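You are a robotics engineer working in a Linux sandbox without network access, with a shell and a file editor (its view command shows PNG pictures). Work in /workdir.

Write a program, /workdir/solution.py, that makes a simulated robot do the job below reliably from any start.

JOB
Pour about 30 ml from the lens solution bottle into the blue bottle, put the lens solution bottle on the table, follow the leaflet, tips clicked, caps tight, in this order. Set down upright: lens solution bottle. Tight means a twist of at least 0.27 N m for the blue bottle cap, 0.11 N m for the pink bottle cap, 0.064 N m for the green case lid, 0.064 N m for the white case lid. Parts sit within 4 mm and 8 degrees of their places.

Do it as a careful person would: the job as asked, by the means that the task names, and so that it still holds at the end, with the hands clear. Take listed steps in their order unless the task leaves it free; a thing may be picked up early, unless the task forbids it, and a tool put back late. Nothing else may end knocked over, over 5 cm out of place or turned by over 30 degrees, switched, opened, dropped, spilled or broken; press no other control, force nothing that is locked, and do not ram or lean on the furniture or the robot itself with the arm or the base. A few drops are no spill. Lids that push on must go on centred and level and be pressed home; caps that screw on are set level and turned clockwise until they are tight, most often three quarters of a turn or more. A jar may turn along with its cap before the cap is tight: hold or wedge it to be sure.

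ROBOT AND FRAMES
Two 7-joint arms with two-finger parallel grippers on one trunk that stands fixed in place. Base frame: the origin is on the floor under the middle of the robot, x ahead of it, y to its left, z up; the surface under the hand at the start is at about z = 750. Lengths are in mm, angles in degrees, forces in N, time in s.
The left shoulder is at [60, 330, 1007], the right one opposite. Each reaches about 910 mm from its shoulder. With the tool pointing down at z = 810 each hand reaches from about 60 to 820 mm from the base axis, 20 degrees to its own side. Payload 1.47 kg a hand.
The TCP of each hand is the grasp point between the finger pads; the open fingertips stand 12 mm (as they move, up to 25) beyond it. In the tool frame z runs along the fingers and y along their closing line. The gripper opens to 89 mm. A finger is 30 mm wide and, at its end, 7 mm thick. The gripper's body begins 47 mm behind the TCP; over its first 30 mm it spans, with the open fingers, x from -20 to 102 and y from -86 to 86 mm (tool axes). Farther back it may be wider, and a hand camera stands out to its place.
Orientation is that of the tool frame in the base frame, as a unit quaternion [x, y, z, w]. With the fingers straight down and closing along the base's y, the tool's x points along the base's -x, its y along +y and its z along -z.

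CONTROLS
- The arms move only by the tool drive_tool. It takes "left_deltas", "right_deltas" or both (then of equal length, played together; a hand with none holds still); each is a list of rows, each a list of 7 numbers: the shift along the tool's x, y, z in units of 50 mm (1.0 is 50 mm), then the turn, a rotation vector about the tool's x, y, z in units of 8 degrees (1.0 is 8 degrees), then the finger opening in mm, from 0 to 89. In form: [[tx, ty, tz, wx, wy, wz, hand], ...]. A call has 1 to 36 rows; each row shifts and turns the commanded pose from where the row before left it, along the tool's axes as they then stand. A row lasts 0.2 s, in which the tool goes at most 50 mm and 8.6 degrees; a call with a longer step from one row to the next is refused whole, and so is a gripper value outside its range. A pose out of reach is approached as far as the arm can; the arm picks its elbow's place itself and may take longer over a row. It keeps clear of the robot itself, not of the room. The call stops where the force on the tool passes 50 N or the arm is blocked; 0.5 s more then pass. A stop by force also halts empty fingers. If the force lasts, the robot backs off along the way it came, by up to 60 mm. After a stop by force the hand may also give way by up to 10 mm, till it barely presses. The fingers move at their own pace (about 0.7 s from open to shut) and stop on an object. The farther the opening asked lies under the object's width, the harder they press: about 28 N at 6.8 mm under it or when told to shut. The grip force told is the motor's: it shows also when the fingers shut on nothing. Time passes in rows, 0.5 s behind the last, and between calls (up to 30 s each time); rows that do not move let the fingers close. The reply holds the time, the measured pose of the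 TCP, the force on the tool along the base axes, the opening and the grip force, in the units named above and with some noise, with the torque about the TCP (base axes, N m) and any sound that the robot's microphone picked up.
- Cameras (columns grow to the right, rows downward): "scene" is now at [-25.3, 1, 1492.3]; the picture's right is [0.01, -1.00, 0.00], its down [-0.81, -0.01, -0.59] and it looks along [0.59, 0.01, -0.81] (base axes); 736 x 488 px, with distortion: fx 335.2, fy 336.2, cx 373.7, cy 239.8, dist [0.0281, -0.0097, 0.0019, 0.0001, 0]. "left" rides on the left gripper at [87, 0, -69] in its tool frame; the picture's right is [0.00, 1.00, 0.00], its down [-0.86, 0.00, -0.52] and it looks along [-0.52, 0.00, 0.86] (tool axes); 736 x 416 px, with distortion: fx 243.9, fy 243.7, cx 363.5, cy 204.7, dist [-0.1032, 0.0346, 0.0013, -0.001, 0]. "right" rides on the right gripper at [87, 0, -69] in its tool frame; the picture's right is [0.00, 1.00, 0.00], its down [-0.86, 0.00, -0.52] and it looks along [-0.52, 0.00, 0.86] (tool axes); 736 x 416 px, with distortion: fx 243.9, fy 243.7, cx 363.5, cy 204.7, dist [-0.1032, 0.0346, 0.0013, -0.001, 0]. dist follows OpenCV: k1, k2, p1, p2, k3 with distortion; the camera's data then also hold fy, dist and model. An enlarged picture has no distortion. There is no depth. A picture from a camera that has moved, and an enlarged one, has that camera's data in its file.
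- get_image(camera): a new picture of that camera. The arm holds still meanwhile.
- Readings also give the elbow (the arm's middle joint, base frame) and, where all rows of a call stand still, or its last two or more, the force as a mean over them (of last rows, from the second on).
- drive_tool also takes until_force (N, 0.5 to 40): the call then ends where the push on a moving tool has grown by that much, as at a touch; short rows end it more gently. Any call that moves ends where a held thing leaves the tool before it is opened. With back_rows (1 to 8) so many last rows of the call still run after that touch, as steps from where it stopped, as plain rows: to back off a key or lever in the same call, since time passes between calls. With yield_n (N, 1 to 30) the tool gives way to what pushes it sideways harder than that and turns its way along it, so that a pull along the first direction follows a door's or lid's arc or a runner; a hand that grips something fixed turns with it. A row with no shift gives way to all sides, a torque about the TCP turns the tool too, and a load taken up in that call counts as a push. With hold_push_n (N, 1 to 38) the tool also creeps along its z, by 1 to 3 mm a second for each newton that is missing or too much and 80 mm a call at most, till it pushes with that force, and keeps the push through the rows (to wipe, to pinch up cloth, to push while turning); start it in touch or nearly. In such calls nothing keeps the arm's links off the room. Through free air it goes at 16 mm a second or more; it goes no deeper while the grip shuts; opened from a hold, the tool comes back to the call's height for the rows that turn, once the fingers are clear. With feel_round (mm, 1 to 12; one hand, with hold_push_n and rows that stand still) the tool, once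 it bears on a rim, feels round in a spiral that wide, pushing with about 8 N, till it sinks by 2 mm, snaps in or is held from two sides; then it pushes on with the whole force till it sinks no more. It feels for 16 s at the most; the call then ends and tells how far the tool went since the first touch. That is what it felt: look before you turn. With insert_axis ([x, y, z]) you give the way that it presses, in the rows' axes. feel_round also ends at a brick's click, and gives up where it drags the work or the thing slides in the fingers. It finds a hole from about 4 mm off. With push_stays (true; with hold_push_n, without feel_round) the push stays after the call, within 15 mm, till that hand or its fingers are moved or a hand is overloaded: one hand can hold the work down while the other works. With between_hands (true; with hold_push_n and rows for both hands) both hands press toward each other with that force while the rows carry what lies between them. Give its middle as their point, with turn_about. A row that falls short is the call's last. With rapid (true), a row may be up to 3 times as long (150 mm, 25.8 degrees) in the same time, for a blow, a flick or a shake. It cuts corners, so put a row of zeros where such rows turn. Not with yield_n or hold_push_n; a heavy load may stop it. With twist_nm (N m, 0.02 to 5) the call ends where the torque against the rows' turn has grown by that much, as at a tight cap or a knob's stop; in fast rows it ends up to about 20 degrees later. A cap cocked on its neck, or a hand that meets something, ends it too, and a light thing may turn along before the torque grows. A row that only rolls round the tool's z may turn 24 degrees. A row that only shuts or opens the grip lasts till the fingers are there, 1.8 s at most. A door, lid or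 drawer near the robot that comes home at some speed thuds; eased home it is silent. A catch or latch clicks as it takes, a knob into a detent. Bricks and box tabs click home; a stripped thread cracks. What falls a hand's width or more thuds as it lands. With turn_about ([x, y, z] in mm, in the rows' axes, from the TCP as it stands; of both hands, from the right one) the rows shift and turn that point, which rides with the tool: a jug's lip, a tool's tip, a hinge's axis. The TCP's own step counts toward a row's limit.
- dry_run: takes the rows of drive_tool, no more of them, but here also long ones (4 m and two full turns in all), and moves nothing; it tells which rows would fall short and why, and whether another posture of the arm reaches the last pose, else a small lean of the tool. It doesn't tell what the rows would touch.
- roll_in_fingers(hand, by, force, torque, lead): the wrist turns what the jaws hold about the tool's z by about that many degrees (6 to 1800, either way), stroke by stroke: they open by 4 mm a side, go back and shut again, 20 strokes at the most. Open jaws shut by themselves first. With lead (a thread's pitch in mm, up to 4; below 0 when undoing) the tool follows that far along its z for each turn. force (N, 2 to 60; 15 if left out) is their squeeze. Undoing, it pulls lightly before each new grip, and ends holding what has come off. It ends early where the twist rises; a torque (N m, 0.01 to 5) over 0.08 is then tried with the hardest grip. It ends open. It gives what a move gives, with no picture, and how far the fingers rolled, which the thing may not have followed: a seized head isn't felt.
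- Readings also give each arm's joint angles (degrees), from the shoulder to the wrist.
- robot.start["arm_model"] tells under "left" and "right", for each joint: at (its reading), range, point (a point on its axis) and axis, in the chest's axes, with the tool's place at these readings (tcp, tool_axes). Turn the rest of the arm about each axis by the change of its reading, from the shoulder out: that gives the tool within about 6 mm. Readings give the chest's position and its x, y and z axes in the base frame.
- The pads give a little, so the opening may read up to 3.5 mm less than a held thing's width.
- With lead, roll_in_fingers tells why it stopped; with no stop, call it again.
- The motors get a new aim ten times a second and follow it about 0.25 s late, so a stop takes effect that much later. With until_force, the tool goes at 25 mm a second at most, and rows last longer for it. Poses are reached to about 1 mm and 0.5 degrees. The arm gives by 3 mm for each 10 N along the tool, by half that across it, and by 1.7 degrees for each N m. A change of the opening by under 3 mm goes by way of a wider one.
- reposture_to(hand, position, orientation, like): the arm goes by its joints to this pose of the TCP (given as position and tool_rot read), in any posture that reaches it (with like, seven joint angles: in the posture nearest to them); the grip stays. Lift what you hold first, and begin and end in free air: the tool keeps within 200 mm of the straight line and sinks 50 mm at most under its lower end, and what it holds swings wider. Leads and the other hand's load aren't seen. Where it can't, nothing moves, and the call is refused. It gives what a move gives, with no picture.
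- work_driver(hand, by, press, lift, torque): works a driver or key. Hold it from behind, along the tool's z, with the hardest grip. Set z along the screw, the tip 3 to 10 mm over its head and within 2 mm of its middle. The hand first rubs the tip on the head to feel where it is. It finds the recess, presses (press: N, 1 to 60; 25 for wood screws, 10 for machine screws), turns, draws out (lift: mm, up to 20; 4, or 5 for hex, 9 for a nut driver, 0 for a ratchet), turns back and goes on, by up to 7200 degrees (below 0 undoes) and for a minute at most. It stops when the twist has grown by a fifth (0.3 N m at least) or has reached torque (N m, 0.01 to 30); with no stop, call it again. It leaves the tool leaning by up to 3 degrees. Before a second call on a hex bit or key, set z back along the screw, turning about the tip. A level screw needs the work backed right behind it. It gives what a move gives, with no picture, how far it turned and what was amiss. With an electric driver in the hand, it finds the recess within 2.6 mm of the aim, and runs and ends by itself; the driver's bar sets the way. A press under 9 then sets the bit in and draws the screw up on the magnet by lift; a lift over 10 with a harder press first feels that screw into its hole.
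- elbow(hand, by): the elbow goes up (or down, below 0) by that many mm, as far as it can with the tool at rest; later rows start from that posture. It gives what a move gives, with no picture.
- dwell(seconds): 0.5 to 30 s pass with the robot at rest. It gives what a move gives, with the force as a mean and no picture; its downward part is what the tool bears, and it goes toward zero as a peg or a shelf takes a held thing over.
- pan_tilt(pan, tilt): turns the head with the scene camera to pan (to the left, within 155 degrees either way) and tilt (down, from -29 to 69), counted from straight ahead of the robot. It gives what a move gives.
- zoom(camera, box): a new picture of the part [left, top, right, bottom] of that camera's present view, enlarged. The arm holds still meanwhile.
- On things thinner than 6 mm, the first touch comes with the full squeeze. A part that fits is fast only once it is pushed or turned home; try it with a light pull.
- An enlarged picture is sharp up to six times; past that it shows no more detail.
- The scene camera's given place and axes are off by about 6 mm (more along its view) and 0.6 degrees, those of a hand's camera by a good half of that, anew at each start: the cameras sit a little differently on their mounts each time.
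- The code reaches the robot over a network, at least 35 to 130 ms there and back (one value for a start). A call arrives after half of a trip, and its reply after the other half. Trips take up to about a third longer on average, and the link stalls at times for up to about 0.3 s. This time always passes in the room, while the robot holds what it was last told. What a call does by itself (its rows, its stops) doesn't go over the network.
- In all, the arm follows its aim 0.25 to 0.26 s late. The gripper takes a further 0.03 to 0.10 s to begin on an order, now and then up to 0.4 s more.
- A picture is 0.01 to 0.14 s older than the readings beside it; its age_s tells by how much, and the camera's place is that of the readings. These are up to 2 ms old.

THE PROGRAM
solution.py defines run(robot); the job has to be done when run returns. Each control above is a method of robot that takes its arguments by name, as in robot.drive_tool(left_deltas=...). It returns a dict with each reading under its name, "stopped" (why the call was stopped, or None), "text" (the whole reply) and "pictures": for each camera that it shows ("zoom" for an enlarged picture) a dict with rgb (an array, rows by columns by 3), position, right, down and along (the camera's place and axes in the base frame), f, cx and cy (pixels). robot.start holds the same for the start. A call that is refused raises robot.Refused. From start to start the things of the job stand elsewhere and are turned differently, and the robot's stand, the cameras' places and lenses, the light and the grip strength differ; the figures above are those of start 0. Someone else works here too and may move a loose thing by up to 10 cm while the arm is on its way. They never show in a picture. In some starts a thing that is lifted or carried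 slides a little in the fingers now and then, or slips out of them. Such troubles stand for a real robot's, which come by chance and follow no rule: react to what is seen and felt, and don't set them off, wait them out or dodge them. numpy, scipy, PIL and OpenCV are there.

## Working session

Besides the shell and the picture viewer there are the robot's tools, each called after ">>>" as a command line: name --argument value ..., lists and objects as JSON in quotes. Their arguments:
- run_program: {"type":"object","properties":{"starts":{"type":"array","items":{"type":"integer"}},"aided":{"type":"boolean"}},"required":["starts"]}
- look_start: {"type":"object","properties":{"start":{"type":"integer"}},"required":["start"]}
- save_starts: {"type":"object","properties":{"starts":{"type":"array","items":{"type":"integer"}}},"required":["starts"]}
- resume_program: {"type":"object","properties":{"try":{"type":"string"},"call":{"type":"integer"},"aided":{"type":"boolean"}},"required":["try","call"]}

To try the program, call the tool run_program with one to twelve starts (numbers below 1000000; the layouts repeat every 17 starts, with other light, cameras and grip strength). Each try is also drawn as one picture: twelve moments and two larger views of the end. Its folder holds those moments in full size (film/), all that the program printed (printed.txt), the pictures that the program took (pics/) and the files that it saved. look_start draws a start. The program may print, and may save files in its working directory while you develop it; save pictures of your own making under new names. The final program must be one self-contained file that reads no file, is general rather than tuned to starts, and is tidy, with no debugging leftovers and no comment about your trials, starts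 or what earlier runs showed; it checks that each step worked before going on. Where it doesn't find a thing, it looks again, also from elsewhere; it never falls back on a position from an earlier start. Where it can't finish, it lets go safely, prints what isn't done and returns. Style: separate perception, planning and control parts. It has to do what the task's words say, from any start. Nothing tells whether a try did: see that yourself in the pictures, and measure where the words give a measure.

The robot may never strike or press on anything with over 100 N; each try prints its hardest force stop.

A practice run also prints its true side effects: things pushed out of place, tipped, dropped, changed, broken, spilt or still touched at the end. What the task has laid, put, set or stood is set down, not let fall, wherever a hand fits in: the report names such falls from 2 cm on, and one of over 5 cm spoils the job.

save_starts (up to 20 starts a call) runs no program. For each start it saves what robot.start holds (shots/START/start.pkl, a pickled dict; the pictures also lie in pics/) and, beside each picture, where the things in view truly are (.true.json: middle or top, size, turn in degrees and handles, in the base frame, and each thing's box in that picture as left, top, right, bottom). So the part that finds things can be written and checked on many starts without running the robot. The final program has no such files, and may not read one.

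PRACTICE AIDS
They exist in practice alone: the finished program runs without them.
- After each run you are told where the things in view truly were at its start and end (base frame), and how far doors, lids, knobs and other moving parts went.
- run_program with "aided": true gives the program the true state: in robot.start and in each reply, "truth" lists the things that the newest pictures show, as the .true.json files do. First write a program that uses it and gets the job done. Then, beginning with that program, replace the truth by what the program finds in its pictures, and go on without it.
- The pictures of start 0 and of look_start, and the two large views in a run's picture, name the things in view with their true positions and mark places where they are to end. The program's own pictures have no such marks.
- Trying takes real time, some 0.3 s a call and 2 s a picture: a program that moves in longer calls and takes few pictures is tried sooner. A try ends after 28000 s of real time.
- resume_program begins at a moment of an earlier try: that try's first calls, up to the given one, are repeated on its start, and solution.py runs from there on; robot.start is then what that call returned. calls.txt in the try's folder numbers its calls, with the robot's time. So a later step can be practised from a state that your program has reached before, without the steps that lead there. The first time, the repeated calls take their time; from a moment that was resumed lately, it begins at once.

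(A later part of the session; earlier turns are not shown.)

>>> run_program --starts '[0,1,2,3,4,10]' --aided true

```text
start 0: the program crashed; ended at 66 s after 32 calls; force stops 0; side effects: none; picture: runs/025_start0/film.png
truly, at the start (base frame, mm): lens solution bottle middle [443.0, 334.0, 828.0], turned -104.0 degrees; blue bottle middle [518.0, 91.0, 796.0], turned 172.0 degrees; table top [665.0, -20.0, 750.0], turned -90.0 degrees; travel caddy middle [528.0, -57.0, 772.0], turned 166.0 degrees; pink bottle middle [376.0, -293.0, 796.0], turned -144.0 degrees; twin case middle [556.0, -181.0, 767.0], turned -163.0 degrees; blue dropper tip middle [268.0, 41.0, 770.0], turned -136.0 degrees; blue bottle cap middle [377.0, 160.0, 775.0], turned -54.0 degrees; pink dropper tip middle [509.0, -278.0, 770.0], turned -179.0 degrees; pink bottle cap middle [450.0, -203.0, 775.0], turned 153.0 degrees; green case lid middle [278.0, -46.0, 764.0], turned 96.0 degrees; white case lid middle [418.0, -409.0, 764.0], turned 57.0 degrees
truly, at the end (base frame, mm): lens solution bottle middle [443.0, 334.0, 828.0], turned -104.0 degrees; blue bottle middle [518.0, 91.0, 796.0], turned 172.0 degrees; table top [665.0, -20.0, 750.0], turned -90.0 degrees; travel caddy middle [528.0, -57.0, 772.0], turned 166.0 degrees; pink bottle middle [376.0, -293.0, 796.0], turned -144.0 degrees; twin case middle [556.0, -181.0, 767.0], turned -163.0 degrees; blue dropper tip middle [268.0, 41.0, 770.0], turned -136.0 degrees; blue bottle cap middle [377.0, 160.0, 775.0], turned -54.0 degrees; pink dropper tip middle [509.0, -278.0, 770.0], turned -179.0 degrees; pink bottle cap middle [450.0, -203.0, 775.0], turned 153.0 degrees; green case lid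 middle [278.0, -46.0, 764.0], turned 96.0 degrees; white case lid middle [418.0, -409.0, 764.0], turned 57.0 degrees; lens solution bottle flip lid middle [634.0, 241.0, 771.0], turned to -0.0 degrees (shut 0.0, open 150.0); lens solution bottle cap middle [634.0, 240.0, 759.0], turned -113.0 degrees
truly, parts that move: lens solution bottle flip lid turns from 0 (shut) to 150 (open) degrees: -0 at the start, -0 to -0 on the way, -0 at the end
 w 88.9 0.1 [-9.1, -37.0, -25.1, 114.8, -15.0, 99.3, -32.3] left joints allow a turn about the tool's z of: [210.0, -300.0]
park t 12.3 p [ 250.9 -560.  1150.5] err [0.9 0.  0.5] [ 0.23 -0.11  0.23] F [-0.4 -0.5  0.6] M [ 0.02 -0.03 -0.01] w 88.6 0.0 [4.6, -41.4, -31.7, 114.2, -20.6, 102.0, -24.4] right joints allow a turn about the tool's z of: [230.0, -210.0]
cal t 24.6 p [504.1 -86.4 951.4] err [ 0.48  0.09 -0.69] [ 0.13  0.38 -0.05] F [ 0.3 -0.1 -0.1] M [-0.03 -0.03  0.02] w 88.9 0.0 [-2.4, 46.9, 67.5, 80.2, -38.2, 78.6, -65.5] left joints allow a turn about the tool's z of: [120.0, -260.0]
cal t 29.4 p [460.6  -0.7 922.1] err [-0.24  0.76  1.07] [ 0.1  -0.09 -0.24] F [0.  0.4 0.1] M [-0.01  0.01 -0.03] w 88.9 0.1 [-19.0, 4.5, 62.5, 151.8, 13.8, -24.5, -12.9] left joints allow a turn about the tool's z of: [170.0, -290.0]
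cal t 31.4 p [ 532.6  -59.3 1015.2] err [ 0.32  1.24 -0.  ] [ 0.37  0.06 -0.  ] F [ 0.9 -0.9 -0.2] M [-0.02 -0.01  0.02] w 88.9 0.1 [-9.6, 19.4, 56.1, 100.4, -22.7, 49.9, 14.5] left joints allow a turn about the tool's z of: [210.0, -170.0]
cal t 35.5 p [553.4 -26.5 953.9] err [1.02 1.01 1.81] [0.02 0.33 0.05] F [ 0.1 -1.1  0.6] M [0.03 0.   0.  ] w 88.9 0.0 [14.5, 31.2, 31.7, 81.2, -22.1, 73.0, 99.5] left joints allow a turn about the tool's z of: [290.0, -80.0]
lens t 60.2 p [ 404.8  333.  1054.8] err [ 0.08 -1.    0.75] [-0.06 -0.26  0.22] F [ 1.1 -1.2  0.1] M [0.02 0.   0.01] w 88.7 0.1 [-48.3, -64.0, 32.5, 151.3, 47.4, 63.6, -38.2] left joints allow a turn about the tool's z of: [220.0, -230.0]
lens t 64.0 p [367.5 466.  955.6] err [ 1.09 -0.66 -0.62] [ 0.23 -0.16  0.17] F [0.4 0.5 0.6] M [-0.02  0.   -0.03] w 88.7 0.1 [-33.8, -0.5, -27.3, 138.2, 53.8, 93.8, -144.8] left joints allow a turn about the tool's z of: [30.0, -320.0]
Traceback (most recent call last):
  File "solution.py", line 325, in run
    A.move(dlook(P,d,hd,tilt),opening=89);zm(A,P,95,'l_%d'%k);show(A,'lens',1)
    ~~~~~~^^^^^^^^^^^^^^^^^^^^^^^^^^^^^^^
  File "solution.py", line 236, in move
    raise Setback(f"the {self.name} arm was held up: {self.complaint()}")
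<run_path>.Setback: the left arm was held up: left hand out of reach, approached as far as the arm can: row 7 (row 7: the arm would meet the robot's body; short by 13.0 mm and 5.0 degrees)

start 1: the program crashed; ended at 72 s after 35 calls; force stops 0; side effects: none; picture: runs/025_start1/film.png
truly, at the start (base frame, mm): lens solution bottle middle [431.0, 258.0, 828.0], turned -125.0 degrees; blue bottle middle [397.0, -56.0, 796.0], turned 9.0 degrees; table top [665.0, -70.0, 750.0], turned -90.0 degrees; travel caddy middle [382.0, -191.0, 772.0], turned 47.0 degrees; pink bottle middle [318.0, 31.0, 796.0], turned -110.0 degrees; twin case middle [557.0, -108.0, 767.0], turned -14.0 degrees; blue dropper tip middle [285.0, 139.0, 770.0], turned -135.0 degrees; blue bottle cap middle [480.0, 2.0, 775.0], turned 116.0 degrees; pink dropper tip middle [443.0, -312.0, 770.0], turned 122.0 degrees; pink bottle cap middle [264.0, -352.0, 775.0], turned 121.0 degrees; green case lid middle [556.0, -19.0, 764.0], turned -82.0 degrees; white case lid middle [527.0, -242.0, 764.0], turned -49.0 degrees; cream work board middle [416.0, -172.0, 754.0], turned -93.0 degrees
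truly, at the end (base frame, mm): lens solution bottle middle [431.0, 258.0, 828.0], turned -125.0 degrees; blue bottle middle [397.0, -56.0, 796.0], turned 9.0 degrees; table top [665.0, -70.0, 750.0], turned -90.0 degrees; travel caddy middle [382.0, -191.0, 772.0], turned 47.0 degrees; pink bottle middle [318.0, 31.0, 796.0], turned -110.0 degrees; twin case middle [557.0, -108.0, 767.0], turned -14.0 degrees; blue dropper tip middle [285.0, 139.0, 770.0], turned -135.0 degrees; blue bottle cap middle [480.0, 2.0, 775.0], turned 116.0 degrees; pink dropper tip middle [443.0, -312.0, 770.0], turned 122.0 degrees; pink bottle cap middle [264.0, -352.0, 775.0], turned 121.0 degrees; green case lid middle [556.0, -19.0, 764.0], turned -82.0 degrees; white case lid middle [527.0, -242.0, 764.0], turned -49.0 degrees; lens solution bottle flip lid middle [598.0, 284.0, 771.0], turned to -0.0 degrees (shut 0.0, open 150.0); lens solution bottle cap middle [598.0, 284.0, 759.0], turned -79.0 degrees
truly, parts that move: lens solution bottle flip lid turns from 0 (shut) to 150 (open) degrees: -0 at the start, -0 to -0 on the way, -0 at the end
 [-5.7, -37.9, -26.8, 114.7, -16.4, 99.8, -30.3] left joints allow a turn about the tool's z of: [210.0, -300.0]
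park t 12.6 p [ 249.3 -560.3 1151.3] err [-0.7 -0.3  1.3] [ 0.34  0.   -0.11] F [-0.5  0.2  0.2] M [ 0.    0.01 -0.02] w 89.0 0.0 [5.0, -41.8, -31.9, 114.1, -20.8, 102.3, -24.6] right joints allow a turn about the tool's z of: [230.0, -210.0]
cal t 25.9 p [ 349.7 -211.2  952.8] err [ 0.25 -0.09  0.71] [0.11 0.04 0.12] F [0.6 0.1 0.6] M [0.01 0.02 0.02] w 88.8 0.0 [16.7, 49.3, 69.7, 78.1, -41.3, 80.6, -64.6] left joints allow a turn about the tool's z of: [120.0, -260.0]
cal t 31.0 p [ 336.7 -115.5  921.2] err [0.52 1.36 0.17] [ 0.17  0.33 -0.03] F [-0.9 -0.3 -0.5] M [ 0.   -0.01 -0.01] w 88.8 0.0 [12.1, 4.9, 49.4, 151.1, 11.8, -25.1, -11.5] left joints allow a turn about the tool's z of: [170.0, -290.0]
cal t 33.3 p [ 384.9 -195.7 1014.8] err [-0.02  0.02 -0.4 ] [ 0.16 -0.05  0.08] F [0.4 0.  0.2] M [ 0.01 -0.01  0.02] w 88.8 0.0 [36.5, 14.0, 24.3, 99.6, -8.4, 47.9, 5.4] left joints allow a turn about the tool's z of: [210.0, -170.0]
cal t 37.4 p [ 414.3 -171.2  951.2] err [-0.25 -0.31 -0.89] [ 0.18 -0.18  0.01] F [-0.2  0.2 -0.2] M [ 0.02 -0.01 -0.03] w 88.8 0.1 [49.6, 29.5, 9.3, 80.0, -10.0, 71.2, 92.6] left joints allow a turn about the tool's z of: [290.0, -90.0]
lens t 66.7 p [ 393.1  257.5 1053.6] err [ 0.38 -0.5  -0.45] [-0.22 -0.15 -0.06] F [-0.1 -0.1  0.1] M [-0.01  0.04  0.  ] w 88.9 0.1 [4.5, -53.1, 9.7, 155.0, 2.0, 47.2, 11.6] left joints allow a turn about the tool's z of: [240.0, -210.0]
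lens t 70.7 p [354.  391.  956.6] err [-0.41  0.34  0.38] [ 0.38 -0.15 -0.04] F [-0.2  0.7  0.2] M [-0.02 -0.03  0.03] w 88.9 0.1 [25.5, -77.3, -83.0, 158.3, -6.9, 54.9, -87.2] left joints allow a turn about the tool's z of: [120.0, -310.0]
Traceback (most recent call last):
  File "solution.py", line 325, in run
    A.move(dlook(P,d,hd,tilt),opening=89);zm(A,P,95,'l_%d'%k);show(A,'lens',1)
    ~~~~~~^^^^^^^^^^^^^^^^^^^^^^^^^^^^^^^
  File "solution.py", line 236, in move
    raise Setback(f"the {self.name} arm was held up: {self.complaint()}")
<run_path>.Setback: the left arm was held up: left hand out of reach, approached as far as the arm can: row 5 (row 5: joint 4 at its end (1 is at the shoulder); short by 14.0 mm and 6.0 degrees)

start 2: the program ran to its end; ended at 133 s after 68 calls; force stops 0; side effects: none; picture: runs/025_start2/film.png
truly, at the start (base frame, mm): lens solution bottle middle [447.0, 423.0, 828.0], turned 104.0 degrees; blue bottle middle [367.0, 107.0, 796.0], turned -66.0 degrees; table top [665.0, 80.0, 750.0], turned -90.0 degrees; travel caddy middle [383.0, -11.0, 772.0], turned 97.0 degrees; pink bottle middle [443.0, -317.0, 796.0], turned -21.0 degrees; twin case middle [526.0, -16.0, 767.0], turned -19.0 degrees; blue dropper tip middle [522.0, -73.0, 770.0], turned -28.0 degrees; blue bottle cap middle [520.0, 150.0, 775.0], turned -36.0 degrees; pink dropper tip middle [296.0, -254.0, 770.0], turned 76.0 degrees; pink bottle cap middle [368.0, -167.0, 775.0], turned 93.0 degrees; green case lid middle [342.0, 243.0, 764.0], turned 123.0 degrees; white case lid middle [545.0, 46.0, 764.0], turned 35.0 degrees; cream work board middle [411.0, -23.0, 754.0], turned -92.0 degrees
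truly, at the end (base frame, mm): lens solution bottle middle [447.0, 423.0, 828.0], turned 104.0 degrees; blue bottle middle [367.0, 107.0, 796.0], turned -66.0 degrees; table top [665.0, 80.0, 750.0], turned -90.0 degrees; travel caddy middle [383.0, -11.0, 772.0], turned 97.0 degrees; pink bottle middle [443.0, -317.0, 796.0], turned -21.0 degrees; twin case middle [526.0, -16.0, 767.0], turned -19.0 degrees; blue dropper tip middle [522.0, -73.0, 770.0], turned -28.0 degrees; blue bottle cap middle [520.0, 150.0, 775.0], turned -36.0 degrees; pink dropper tip middle [296.0, -254.0, 770.0], turned 76.0 degrees; pink bottle cap middle [368.0, -167.0, 775.0], turned 93.0 degrees; green case lid middle [342.0, 243.0, 764.0], turned 123.0 degrees; white case lid middle [545.0, 46.0, 764.0], turned 35.0 degrees
truly, parts that move: lens solution bottle flip lid turns from 0 (shut) to 150 (open) degrees: -0 at the start, -0 to -0 on the way, -0 at the end
18.7, 5.1, 60.0, -89.9] left joints allow a turn about the tool's z of: [80.0, -260.0]
cal t 30.5 p [323.4  52.  922.4] err [ 0.33 -0.27  1.37] [-0.31  0.09  0.15] F [ 0.9  0.8 -0.2] M [-0.02  0.04 -0.03] w 88.9 0.1 [18.8, -33.1, 42.6, 161.3, 127.6, 8.7, -105.1] left joints allow a turn about the tool's z of: [50.0, -350.0]
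cal t 33.1 p [ 388.8  -14.5 1014.6] err [ 1.98  0.53 -0.6 ] [-0.06 -0.04 -0.04] F [ 0.2 -0.3 -1.1] M [0.01 0.03 0.01] w 88.9 0.1 [-15.6, -26.2, 55.2, 129.1, 31.3, 49.6, -23.1] left joints allow a turn about the tool's z of: [170.0, -220.0]
cal t 37.3 p [410.9  16.7 951.6] err [ 0.12  1.39 -0.49] [-0.07  0.15 -0.14] F [ 0.8  0.7 -0.3] M [0.   0.02 0.02] w 88.9 0.1 [-54.8, -39.0, 84.3, 116.6, 36.5, 70.2, 58.6] left joints allow a turn about the tool's z of: [260.0, -130.0]
lens t 73.0 p [ 408.3  423.1 1055.2] err [-0.42  0.1   1.15] [-0.06 -0.15  0.22] F [ 0.4 -0.1 -0.1] M [0.01 0.   0.03] w 89.2 0.1 [-47.2, -50.0, 20.5, 149.7, 38.0, 55.3, -46.0] left joints allow a turn about the tool's z of: [210.0, -240.0]
lens t 76.9 p [371.1 556.4 957.4] err [0.69 0.74 1.18] [ 0.   -0.06 -0.11] F [-0.1 -0.2 -0.5] M [0.02 0.03 0.02] w 89.2 0.1 [-35.9, 16.1, -33.3, 119.2, 54.3, 105.8, -147.7] left joints allow a turn about the tool's z of: [30.0, -330.0]
lens t 79.5 p [327.  467.9 980.2] err [ 0.83  0.92 -0.68] [-0.06 -0.2   0.02] F [-0.4 -0.1  0.5] M [ 0.01  0.01 -0.02] w 89.2 0.1 [-45.9, -50.6, -18.2, 170.0, 54.4, 59.2, -108.9] left joints allow a turn about the tool's z of: [140.0, -300.0]
cal t 94.7 p [410.6 -37.9 952. ] err [ 0.72  0.32 -0.09] [-0.18 -0.08 -0.04] F [-0.1  0.4 -0.1] M [ 0.02 -0.03  0.  ] w 88.5 0.0 [-29.7, -5.0, 70.2, 121.5, -0.2, 60.0, 85.8] right joints allow a turn about the tool's z of: [130.0, -260.0]
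cal t 99.6 p [320.7 -72.3 920.5] err [-0.29 -0.06 -0.53] [-0.15 -0.03 -0.06] F [ 0.5  0.4 -0.4] M [0.01 0.02 0.03] w 88.5 0.0 [30.6, -29.6, 5.2, 181.1, -22.7, -23.2, 16.8] right joints allow a turn about the tool's z of: [160.0, -210.0]
cal t 102.0 p [ 387.7   -7.1 1014.5] err [ 0.75 -0.   -0.7 ] [-0.01  0.04  0.  ] F [ 0.   0.5 -0.4] M [ 0.01 -0.01  0.  ] w 88.5 0.0 [66.6, -18.6, -20.4, 133.5, -9.9, 44.3, 7.3] right joints allow a turn about the tool's z of: [180.0, -220.0]
cal t 106.3 p [356.4  16.1 952.3] err [ 0.28 -0.12  0.21] [-0.28 -0.03 -0.15] F [ 0.7 -0.3  0.4] M [0.03 0.01 0.  ] w 88.5 0.1 [79.2, -2.5, -31.6, 122.1, 4.3, 59.6, -89.4] right joints allow a turn about the tool's z of: [260.0, -80.0]
real 131.6746428012848

start 3: the program crashed; ended at 38 s after 17 calls; force stops 0; side effects: none; picture: runs/025_start3/film.png
truly, at the start (base frame, mm): lens solution bottle middle [408.0, 343.0, 828.0], turned 0.0 degrees; blue bottle middle [417.0, -125.0, 796.0], turned 6.0 degrees; table top [665.0, 30.0, 750.0], turned -90.0 degrees; travel caddy middle [549.0, -150.0, 772.0], turned 91.0 degrees; pink bottle middle [300.0, -69.0, 796.0], turned -24.0 degrees; twin case middle [524.0, 197.0, 767.0], turned -84.0 degrees; blue dropper tip middle [423.0, 246.0, 770.0], turned 93.0 degrees; blue bottle cap middle [461.0, 191.0, 775.0], turned -9.0 degrees; pink dropper tip middle [443.0, 0.0, 770.0], turned 146.0 degrees; pink bottle cap middle [373.0, -250.0, 775.0], turned -6.0 degrees; green case lid middle [577.0, -29.0, 764.0], turned -121.0 degrees; white case lid middle [499.0, 71.0, 764.0], turned -110.0 degrees
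truly, at the end (base frame, mm): lens solution bottle middle [408.0, 343.0, 828.0], turned 0.0 degrees; blue bottle middle [417.0, -125.0, 796.0], turned 6.0 degrees; table top [665.0, 30.0, 750.0], turned -90.0 degrees; travel caddy middle [549.0, -150.0, 772.0], turned 91.0 degrees; pink bottle middle [300.0, -69.0, 796.0], turned -24.0 degrees; twin case middle [524.0, 197.0, 767.0], turned -84.0 degrees; blue dropper tip middle [423.0, 246.0, 770.0], turned 93.0 degrees; blue bottle cap middle [461.0, 191.0, 775.0], turned -9.0 degrees; pink dropper tip middle [443.0, 0.0, 770.0], turned 146.0 degrees; pink bottle cap middle [373.0, -250.0, 775.0], turned -6.0 degrees; green case lid middle [577.0, -29.0, 764.0], turned -121.0 degrees; white case lid middle [499.0, 71.0, 764.0], turned -110.0 degrees; leaflet middle [752.0, -61.0, 883.0], turned -96.0 degrees; cream work board middle [433.0, -68.0, 754.0], turned -91.0 degrees; travel bottle cap middle [941.0, -277.0, 823.0], turned -115.0 degrees; travel bottle middle [941.0, -277.0, 790.0], turned -115.0 degrees
truly, parts that move: lens solution bottle flip lid turns from 0 (shut) to 150 (open) degrees: -0 at the start, -0 to -0 on the way, -0 at the end
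park t 6.4 p [ 250.3  561.6 1150.8] err [0.3 1.6 0.8] [-0.11 -0.34  0.23] F [ 0.8 -0.8 -0.3] M [-0.01  0.    0.01] w 88.8 0.1 [-6.2, -37.4, -26.8, 114.5, -16.2, 99.8, -30.9] left joints allow a turn about the tool's z of: [210.0, -300.0]
park t 12.5 p [ 249.6 -560.6 1149.4] err [-0.4 -0.6 -0.6] [ 0.   -0.11  0.34] F [0.9 1.4 0.1] M [0.04 0.   0.01] w 89.0 0.0 [0.4, -40.2, -29.8, 114.8, -19.1, 100.9, -26.7] right joints allow a turn about the tool's z of: [230.0, -210.0]
cal t 25.3 p [ 523.1 -177.2  950.9] err [ 0.9   0.1  -1.19] [ 0.15  0.28 -0.15] F [ 0.8 -0.7  0.6] M [ 0.   -0.02 -0.03] w 88.8 0.0 [-121.5, -54.9, 146.7, 42.2, 31.9, 88.7, -97.6] left joints allow a turn about the tool's z of: [80.0, -280.0]
cal t 30.2 p [486.4 -89.7 920.5] err [-0.4  -0.75 -0.53] [-0.09  0.08  0.25] F [-0.1  0.7 -0.8] M [-0.01  0.01  0.  ] w 88.8 0.1 [-88.7, -19.9, 138.1, 117.6, 124.3, 4.2, -110.3] left joints allow a turn about the tool's z of: [110.0, -340.0]
cal t 32.5 p [ 553.6 -153.7 1015.7] err [0.64 0.19 0.5 ] [-0.   -0.07 -0.35] F [-0.1 -0.7  0.3] M [-0.04 -0.02 -0.02] w 88.8 0.0 [-100.2, -38.6, 126.9, 75.8, 36.9, 61.1, -18.4] left joints allow a turn about the tool's z of: [170.0, -200.0]
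cal t 36.5 p [ 575.6 -123.   952.2] err [-0.2  -0.3   0.11] [-0.13  0.04  0.09] F [0.2 0.1 0. ] M [-0.02 -0.02  0.01] w 88.8 0.1 [-116.8, -62.0, 119.0, 41.1, 46.0, 92.7, 73.1] left joints allow a turn about the tool's z of: [260.0, -100.0]
Traceback (most recent call last):
  File "solution.py", line 315, in run
    A.move(A.aim.at_height(1000))
    ~~~~~~^^^^^^^^^^^^^^^^^^^^^^^
  File "solution.py", line 236, in move
    raise Setback(f"the {self.name} arm was held up: {self.complaint()}")
<run_path>.Setback: the left arm was held up: left hand out of reach, approached as far as the arm can: row 3 (row 3: the arm is stretched; short by 13.0 mm and 0.0 degrees)

start 4: the program crashed; ended at 58 s after 26 calls; force stops 0; side effects: none; picture: runs/025_start4/film.png
truly, at the start (base frame, mm): lens solution bottle middle [367.0, 255.0, 828.0], turned -132.0 degrees; blue bottle middle [365.0, -92.0, 796.0], turned 149.0 degrees; table top [665.0, -70.0, 750.0], turned -90.0 degrees; travel caddy middle [543.0, -29.0, 772.0], turned -93.0 degrees; pink bottle middle [416.0, -226.0, 796.0], turned 55.0 degrees; twin case middle [504.0, -285.0, 767.0], turned 67.0 degrees; blue dropper tip middle [554.0, -148.0, 770.0], turned 29.0 degrees; blue bottle cap middle [435.0, 130.0, 775.0], turned 63.0 degrees; pink dropper tip middle [457.0, -357.0, 770.0], turned 7.0 degrees; pink bottle cap middle [291.0, -157.0, 775.0], turned 47.0 degrees; green case lid middle [392.0, -148.0, 764.0], turned 180.0 degrees; white case lid middle [257.0, -61.0, 764.0], turned 68.0 degrees; cream work board middle [418.0, -164.0, 754.0], turned -91.0 degrees
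truly, at the end (base frame, mm): lens solution bottle middle [367.0, 255.0, 828.0], turned -132.0 degrees; blue bottle middle [365.0, -92.0, 796.0], turned 149.0 degrees; table top [665.0, -70.0, 750.0], turned -90.0 degrees; travel caddy middle [543.0, -29.0, 772.0], turned -93.0 degrees; pink bottle middle [416.0, -226.0, 796.0], turned 55.0 degrees; twin case middle [504.0, -285.0, 767.0], turned 67.0 degrees; blue dropper tip middle [554.0, -148.0, 770.0], turned 29.0 degrees; blue bottle cap middle [435.0, 130.0, 775.0], turned 63.0 degrees; pink dropper tip middle [457.0, -357.0, 770.0], turned 7.0 degrees; pink bottle cap middle [291.0, -157.0, 775.0], turned 47.0 degrees; green case lid middle [392.0, -148.0, 764.0], turned 180.0 degrees; white case lid middle [257.0, -61.0, 764.0], turned 68.0 degrees; lens solution bottle flip lid middle [593.0, 299.0, 771.0], turned to -0.0 degrees (shut 0.0, open 150.0); lens solution bottle cap middle [594.0, 298.0, 759.0], turned -87.0 degrees
truly, parts that move: lens solution bottle flip lid turns from 0 (shut) to 150 (open) degrees: -0 at the start, -0 to -0 on the way, -0 at the end
-18.6, -35.1, -20.0, 115.5, -11.6, 97.8, -37.0] left joints allow a turn about the tool's z of: [210.0, -300.0]
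park t 12.5 p [ 251.3 -558.9 1149.9] err [ 1.3  1.1 -0.1] [0.11 0.   0.23] F [0.8 0.3 0.5] M [0.02 0.06 0.01] w 88.8 0.0 [2.7, -40.8, -30.7, 114.6, -19.8, 101.4, -25.4] right joints allow a turn about the tool's z of: [230.0, -210.0]
cal t 24.8 p [520.6 -59.  952.5] err [0.42 0.71 0.41] [ 0.15  0.08 -0.05] F [ 0.   0.3 -0.3] M [-0.01  0.01  0.01] w 88.6 0.1 [-108.0, -34.3, 133.5, 82.7, 30.4, 74.9, -104.6] left joints allow a turn about the tool's z of: [80.0, -290.0]
cal t 29.6 p [473.7  22.7 921.5] err [ 0.65 -0.29  0.47] [ 0.05 -0.03  0.07] F [ 0.  -0.7  0.6] M [-0.04  0.01  0.01] w 88.6 0.0 [-70.5, -5.2, 110.7, 129.1, 159.7, 0.8, -153.8] left joints allow a turn about the tool's z of: [110.0, -350.0]
cal t 32.8 p [ 545.7  -33.7 1015.4] err [-1.76 -1.39  0.2 ] [ 0.11  0.1  -0.03] F [-1.4 -0.3 -0.2] M [ 0.   -0.02  0.01] w 88.6 0.1 [-78.1, -39.5, 95.5, 99.5, 50.0, 61.5, -29.9] left joints allow a turn about the tool's z of: [160.0, -210.0]
cal t 36.8 p [567.1   1.8 952.1] err [1.28 0.09 0.01] [-0.22 -0.23  0.19] F [-0.2 -0.8 -0.2] M [ 0.    0.01 -0.01] w 88.6 0.1 [-96.9, -58.7, 96.2, 80.3, 54.2, 87.1, 57.9] left joints allow a turn about the tool's z of: [250.0, -120.0]
lens t 52.3 p [ 328.9  254.1 1054.1] err [ 0.18 -0.9   0.05] [-0.17 -0.04  0.19] F [ 0.1  0.7 -0.1] M [0.   0.   0.01] w 88.8 0.0 [-43.0, -90.4, 31.7, 155.8, 49.2, 83.6, -27.9] left joints allow a turn about the tool's z of: [250.0, -100.0]
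lens t 56.5 p [289.5 388.3 958.5] err [-0.91  0.64  2.28] [-0.1  -0.42  0.18] F [ 0.9 -1.4 -0.2] M [-0.02 -0.03  0.03] w 88.8 0.0 [-25.4, -28.6, -41.1, 159.3, 39.7, 85.7, -135.8] left joints allow a turn about the tool's z of: [110.0, -320.0]
Traceback (most recent call last):
  File "solution.py", line 325, in run
    A.move(dlook(P,d,hd,tilt),opening=89);zm(A,P,95,'l_%d'%k);show(A,'lens',1)
    ~~~~~~^^^^^^^^^^^^^^^^^^^^^^^^^^^^^^^
  File "solution.py", line 236, in move
    raise Setback(f"the {self.name} arm was held up: {self.complaint()}")
<run_path>.Setback: the left arm was held up: left hand out of reach, approached as far as the arm can: row 4 (row 4: the arm would meet the robot's body; short by 7.0 mm and 3.0 degrees)

start 10: the program ran to its end; ended at 131 s after 68 calls; force stops 0; side effects: none; picture: runs/025_start10/film.png
truly, at the start (base frame, mm): lens solution bottle middle [498.0, 467.0, 828.0], turned 84.0 degrees; blue bottle middle [330.0, -29.0, 796.0], turned 151.0 degrees; table top [715.0, 130.0, 750.0], turned -90.0 degrees; travel caddy middle [419.0, -11.0, 772.0], turned -90.0 degrees; pink bottle middle [318.0, 73.0, 796.0], turned -7.0 degrees; twin case middle [538.0, 181.0, 767.0], turned -45.0 degrees; blue dropper tip middle [274.0, 206.0, 758.0], turned 130.0 degrees; blue bottle cap middle [530.0, 75.0, 775.0], turned 47.0 degrees; pink dropper tip middle [345.0, -280.0, 770.0], turned 144.0 degrees; pink bottle cap middle [622.0, 42.0, 775.0], turned 137.0 degrees; green case lid middle [577.0, -117.0, 764.0], turned 176.0 degrees; white case lid middle [480.0, -249.0, 764.0], turned 74.0 degrees; cream work board middle [474.0, -11.0, 754.0], turned -90.0 degrees
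truly, at the end (base frame, mm): lens solution bottle middle [498.0, 467.0, 828.0], turned 84.0 degrees; blue bottle middle [330.0, -29.0, 796.0], turned 151.0 degrees; table top [715.0, 130.0, 750.0], turned -90.0 degrees; travel caddy middle [419.0, -11.0, 772.0], turned -90.0 degrees; pink bottle middle [318.0, 73.0, 796.0], turned -7.0 degrees; twin case middle [538.0, 181.0, 767.0], turned -45.0 degrees; blue dropper tip middle [274.0, 206.0, 758.0], turned 130.0 degrees; blue bottle cap middle [530.0, 75.0, 775.0], turned 47.0 degrees; pink dropper tip middle [345.0, -280.0, 770.0], turned 144.0 degrees; pink bottle cap middle [622.0, 42.0, 775.0], turned 137.0 degrees; green case lid middle [577.0, -117.0, 764.0], turned 176.0 degrees; white case lid middle [480.0, -249.0, 764.0], turned 74.0 degrees
truly, parts that move: lens solution bottle flip lid turns from 0 (shut) to 150 (open) degrees: -0 at the start, -0 to -0 on the way, -0 at the end
2.9, -0.4, 61.0, -86.2] left joints allow a turn about the tool's z of: [90.0, -260.0]
cal t 30.2 p [355.6  49.7 921.2] err [-0.21  0.68  0.17] [0.09 0.01 0.03] F [0.3 0.4 0. ] M [ 0.02 -0.02 -0.02] w 89.2 0.1 [4.6, -30.5, 51.7, 156.9, 128.3, 11.0, -105.5] left joints allow a turn about the tool's z of: [80.0, -340.0]
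cal t 32.6 p [ 424.   -14.2 1015.3] err [0.97 0.62 0.1 ] [ 0.2   0.28 -0.21] F [-0.3  1.   0.7] M [-0.03  0.01  0.01] w 89.2 0.1 [-12.5, -16.1, 52.2, 125.7, 19.1, 45.1, -13.6] left joints allow a turn about the tool's z of: [170.0, -220.0]
cal t 36.8 p [445.3  15.1 952.3] err [-0.05 -1.64  0.21] [0.14 0.18 0.28] F [-0.8 -1.  -0.4] M [ 0.04  0.   -0.02] w 89.2 0.0 [-68.0, -23.1, 101.1, 111.7, 19.5, 64.2, 71.8] left joints allow a turn about the tool's z of: [260.0, -130.0]
lens t 77.2 p [ 459.7  467.3 1055.5] err [-0.02  0.3   1.45] [ 0.08 -0.04  0.14] F [-0.3 -0.7 -0.4] M [0.01 0.02 0.01] w 89.0 0.0 [-26.2, -31.8, 2.4, 142.5, 20.0, 42.1, -35.6] left joints allow a turn about the tool's z of: [200.0, -240.0]
lens t 81.1 p [421.1 600.1 957.4] err [-0.31  0.44  1.18] [ 0.17 -0.14 -0.18] F [-0.5  0.2 -0.3] M [-0.01 -0.03  0.01] w 89.0 0.0 [-22.4, 33.7, -51.1, 104.3, 67.3, 117.9, -147.9] left joints allow a turn about the tool's z of: [30.0, -320.0]
lens t 83.7 p [376.6 512.3 980.9] err [-0.57  1.32  0.02] [ 0.1  -0.06  0.  ] F [ 0.2 -0.2  0.6] M [-0.02 -0.03  0.02] w 89.0 0.1 [-16.8, -38.9, -37.0, 160.1, 53.5, 43.0, -109.3] left joints allow a turn about the tool's z of: [150.0, -290.0]
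cal t 98.3 p [444.6 -40.2 951.6] err [ 0.19 -0.6  -0.49] [-0.15 -0.03 -0.07] F [-0.2 -0.2 -0.7] M [ 0.02 -0.02  0.  ] w 88.4 0.2 [-62.3, -27.4, 91.6, 115.2, 24.9, 65.1, 67.3] right joints allow a turn about the tool's z of: [130.0, -260.0]
cal t 103.2 p [354.1 -69.1 921.1] err [ 0.25 -0.21  0.07] [ 0.09  0.11 -0.08] F [-0.8  0.4  0. ] M [0.02 0.05 0.01] w 88.4 0.2 [46.1, -21.9, -2.6, 176.7, 5.2, -25.1, -4.2] right joints allow a turn about the tool's z of: [270.0, -270.0]
cal t 105.3 p [ 424.3   -8.7 1014.2] err [ 1.15 -1.39 -1.  ] [ 0.17  0.02 -0.11] F [-0.5  0.2 -0.2] M [ 0.04  0.01 -0.01] w 88.4 0.0 [34.9, -12.3, 6.1, 128.9, 2.3, 43.3, -2.2] right joints allow a turn about the tool's z of: [220.0, -180.0]
cal t 109.4 p [394.1  17.1 951.7] err [ 0.51 -0.5  -0.39] [-0.01  0.03  0.19] F [-0.3  0.1  0.7] M [-0.01 -0.01 -0.03] w 88.4 0.0 [40.8, 3.0, 3.3, 116.2, 5.5, 60.6, -90.0] right joints allow a turn about the tool's z of: [260.0, -80.0]
real 145.80380725860596
```

```bash
cd /workdir; ls runs | tail -7; cat runs/025_start0/printed.txt | sed "s/[a-z]* joints allow.*0\]//g; s/'//g" | sed 's/F \[.*w / /' | cut -c1-220
```

```text
024_start6
025_start0
025_start1
025_start10
025_start2
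025_start3
025_start4
park t 6.2 p [ 249.5  560.6 1151.6] err [-0.5  0.6  1.6] [0.   0.   0.23]  88.9 0.1 [-9.1, -37.0, -25.1, 114.8, -15.0, 99.3, -32.3] 
park t 12.3 p [ 250.9 -560.  1150.5] err [0.9 0.  0.5] [ 0.23 -0.11  0.23]  88.6 0.0 [4.6, -41.4, -31.7, 114.2, -20.6, 102.0, -24.4] 
cal t 24.6 p [504.1 -86.4 951.4] err [ 0.48  0.09 -0.69] [ 0.13  0.38 -0.05]  88.9 0.0 [-2.4, 46.9, 67.5, 80.2, -38.2, 78.6, -65.5] 
cal t 29.4 p [460.6  -0.7 922.1] err [-0.24  0.76  1.07] [ 0.1  -0.09 -0.24]  88.9 0.1 [-19.0, 4.5, 62.5, 151.8, 13.8, -24.5, -12.9] 
cal t 31.4 p [ 532.6  -59.3 1015.2] err [ 0.32  1.24 -0.  ] [ 0.37  0.06 -0.  ]  88.9 0.1 [-9.6, 19.4, 56.1, 100.4, -22.7, 49.9, 14.5] 
cal t 35.5 p [553.4 -26.5 953.9] err [1.02 1.01 1.81] [0.02 0.33 0.05]  88.9 0.0 [14.5, 31.2, 31.7, 81.2, -22.1, 73.0, 99.5] 
lens t 60.2 p [ 404.8  333.  1054.8] err [ 0.08 -1.    0.75] [-0.06 -0.26  0.22]  88.7 0.1 [-48.3, -64.0, 32.5, 151.3, 47.4, 63.6, -38.2] 
lens t 64.0 p [367.5 466.  955.6] err [ 1.09 -0.66 -0.62] [ 0.23 -0.16  0.17]  88.7 0.1 [-33.8, -0.5, -27.3, 138.2, 53.8, 93.8, -144.8] 
Traceback (most recent call last):
  File "solution.py", line 325, in run
    A.move(dlook(P,d,hd,tilt),opening=89);zm(A,P,95,l_%d%k);show(A,lens,1)
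    ~~~~~~^^^^^^^^^^^^^^^^^^^^^^^^^^^^^^^
  File "solution.py", line 236, in move
    raise Setback(f"the {self.name} arm was held up: {self.complaint()}")
<run_path>.Setback: the left arm was held up: left hand out of reach, approached as far as the arm can: row 7 (row 7: the arm would meet the robots body; short by 13.0 mm and 5.0 degrees)
```

```bash
cd /workdir && ls && ls src dev runs && wc -l src/* dev/* && cat src/a_geometry.py
```

```text
dev
pics
runs
shots
show_truth.py
solution.py
src
start0
dev:
dbg.py
kin.py
lib0.py
lib1.py
mont.py
ortho.py
probe.sh

runs:
002_start6
003_start6
004_start6
005_start6
006_start6
007_start6
009_start6
010_start6
011_start6
012_start6
013_start6
014_start6
015_start6
016_start6
017_start6
018_start6
019_start6
020_start6
021_start6
022_start6
023_start6
024_start6
025_start0
025_start1
025_start10
025_start2
025_start3
025_start4

src:
a_geometry.py
d_arm.py
  133 src/a_geometry.py
  131 src/d_arm.py
   26 dev/dbg.py
   28 dev/kin.py
   45 dev/lib0.py
   82 dev/lib1.py
   10 dev/mont.py
   33 dev/ortho.py
    3 dev/probe.sh
  491 total
"""Fill the blue travel bottle and put the travel lens set together.

Lengths are in mm and angles in degrees, in the robot's base frame.
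The file has four parts: geometry, perception, planning and control.
"""
import itertools
import math
from dataclasses import dataclass, field, replace

import cv2
import numpy as np
from scipy import ndimage
from scipy.spatial.transform import Rotation

# =============================================================================
# Geometry: frames, the hand and the parts
# =============================================================================

UP = np.array([0.0, 0.0, 1.0])
TOOL_DOWN = np.diag([1.0, -1.0, -1.0])
SHOULDER = {"left": np.array([60.0, 330.0, 1007.0]), "right": np.array([60.0, -330.0, 1007.0])}
SIDE = {"left": 1.0, "right": -1.0}


def vec(*values):
    return np.array(values, float)


def unit(v):
    return v / np.maximum(np.linalg.norm(v, axis=-1, keepdims=True), 1e-9)


def rot_z(angle):
    c, s = math.cos(math.radians(angle)), math.sin(math.radians(angle))
    return np.array([[c, -s, 0.0], [s, c, 0.0], [0.0, 0.0, 1.0]])


def rot_y(angle):
    c, s = math.cos(math.radians(angle)), math.sin(math.radians(angle))
    return np.array([[c, 0.0, s], [0.0, 1.0, 0.0], [-s, 0.0, c]])


def rot_about(rotation_vector):
    return Rotation.from_rotvec(rotation_vector, degrees=True).as_matrix()


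def turn_between(first, second):
    """Rotation vector, in the axes of the first frame, that takes it to the second."""
    return Rotation.from_matrix(first.T @ second).as_rotvec(degrees=True)


def bearing(angle):
    return rot_z(angle)[:, 0]


def azimuth(v):
    return math.degrees(math.atan2(v[1], v[0]))


def wrap(angle, about=0.0):
    return (angle - about + 180.0) % 360.0 - 180.0 + about


def at_height(point, z):
    return vec(point[0], point[1], z)


def flat_distance(a, b):
    return math.hypot(a[0] - b[0], a[1] - b[1])


@dataclass(frozen=True)
class Pose:
    """A pose of the TCP with the fingers' closing line level.

    heading: azimuth of the side of the hand that carries the camera.
    tilt: how far the fingers swing from straight down toward that side.
    """
    p: np.ndarray
    heading: float
    tilt: float = 0.0

    @property
    def R(self):
        return rot_z(self.heading) @ rot_y(-self.tilt) @ TOOL_DOWN

    def shifted(self, shift):
        return replace(self, p=self.p + shift)

    def raised(self, rise):
        return self.shifted(rise * UP)

    def at_height(self, z):
        return replace(self, p=at_height(self.p, z))

    def backed(self, distance):
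        return self.shifted(-distance * self.R[:, 2])

    def turned(self, angle):
        return replace(self, heading=self.heading + angle)

    def toward(self, other, share):
        return Pose(self.p + share * (other.p - self.p),
                    self.heading + share * (other.heading - self.heading),
                    self.tilt + share * (other.tilt - self.tilt))


def pose_with(tool_point, place, heading, tilt=0.0):
    """The pose that puts a point given in the tool frame at a place."""
    return Pose(place - Pose(place, heading, tilt).R @ tool_point, heading, tilt)


def finger_reach(width):
    """How far the fingertips stand beyond the TCP at this opening."""
    return math.sqrt(55.0 ** 2 - (width / 2 - 9.0) ** 2) - 29.9


def hand_spheres(width):
    """Centres in the tool frame and radii of spheres that fill the hand and wrist."""
    tip, half = finger_reach(width), width / 2
    joint = vec(0, half + 13, tip - 45)
    knee = joint + vec(0, 32 - 0.107 * width, -18 - 0.19 * width)
    one_side = [(x, half + 3.75, tip - back, 3.75) for x in (-11.25, -4, 4, 11.25) for back in (3.75, 11, 19, 27, 36)]
    one_side += [(x, half + 9, tip - back, 5) for x in (-3, 3) for back in (14, 22, 30, 38)]
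    one_side += [(*(joint + share * (knee - joint)), 9) for share in (0, 0.33, 0.67, 1)]
    one_side += [(*(knee + share * (vec(0, 42, -85) - knee)), 9) for share in (0.33, 0.67)]
    one_side += [(x, y, -55, 8) for x in (-14, 14) for y in (8, 25, 41)]
    one_side += [(x, 36, z, 14) for x in (-10, 10) for z in (-70, -90)]
    one_side += [(0, 12, -70, 23), (0, 20, -100, 29), (0, 14, -130, 35)]
    middle = [(0, 0, -165, 42), (0, 0, -200, 48), (0, 0, -245, 55),
              (-45, 0, -92, 16), (-45, 0, -110, 16), (91, 0, -84, 19), (70, 0, -100, 8), (50, 0, -115, 8)]
    spheres = np.array(one_side + [(x, -y, z, r) for x, y, z, r in one_side] + middle, float)
    return spheres[:, :3], spheres[:, 3]
```

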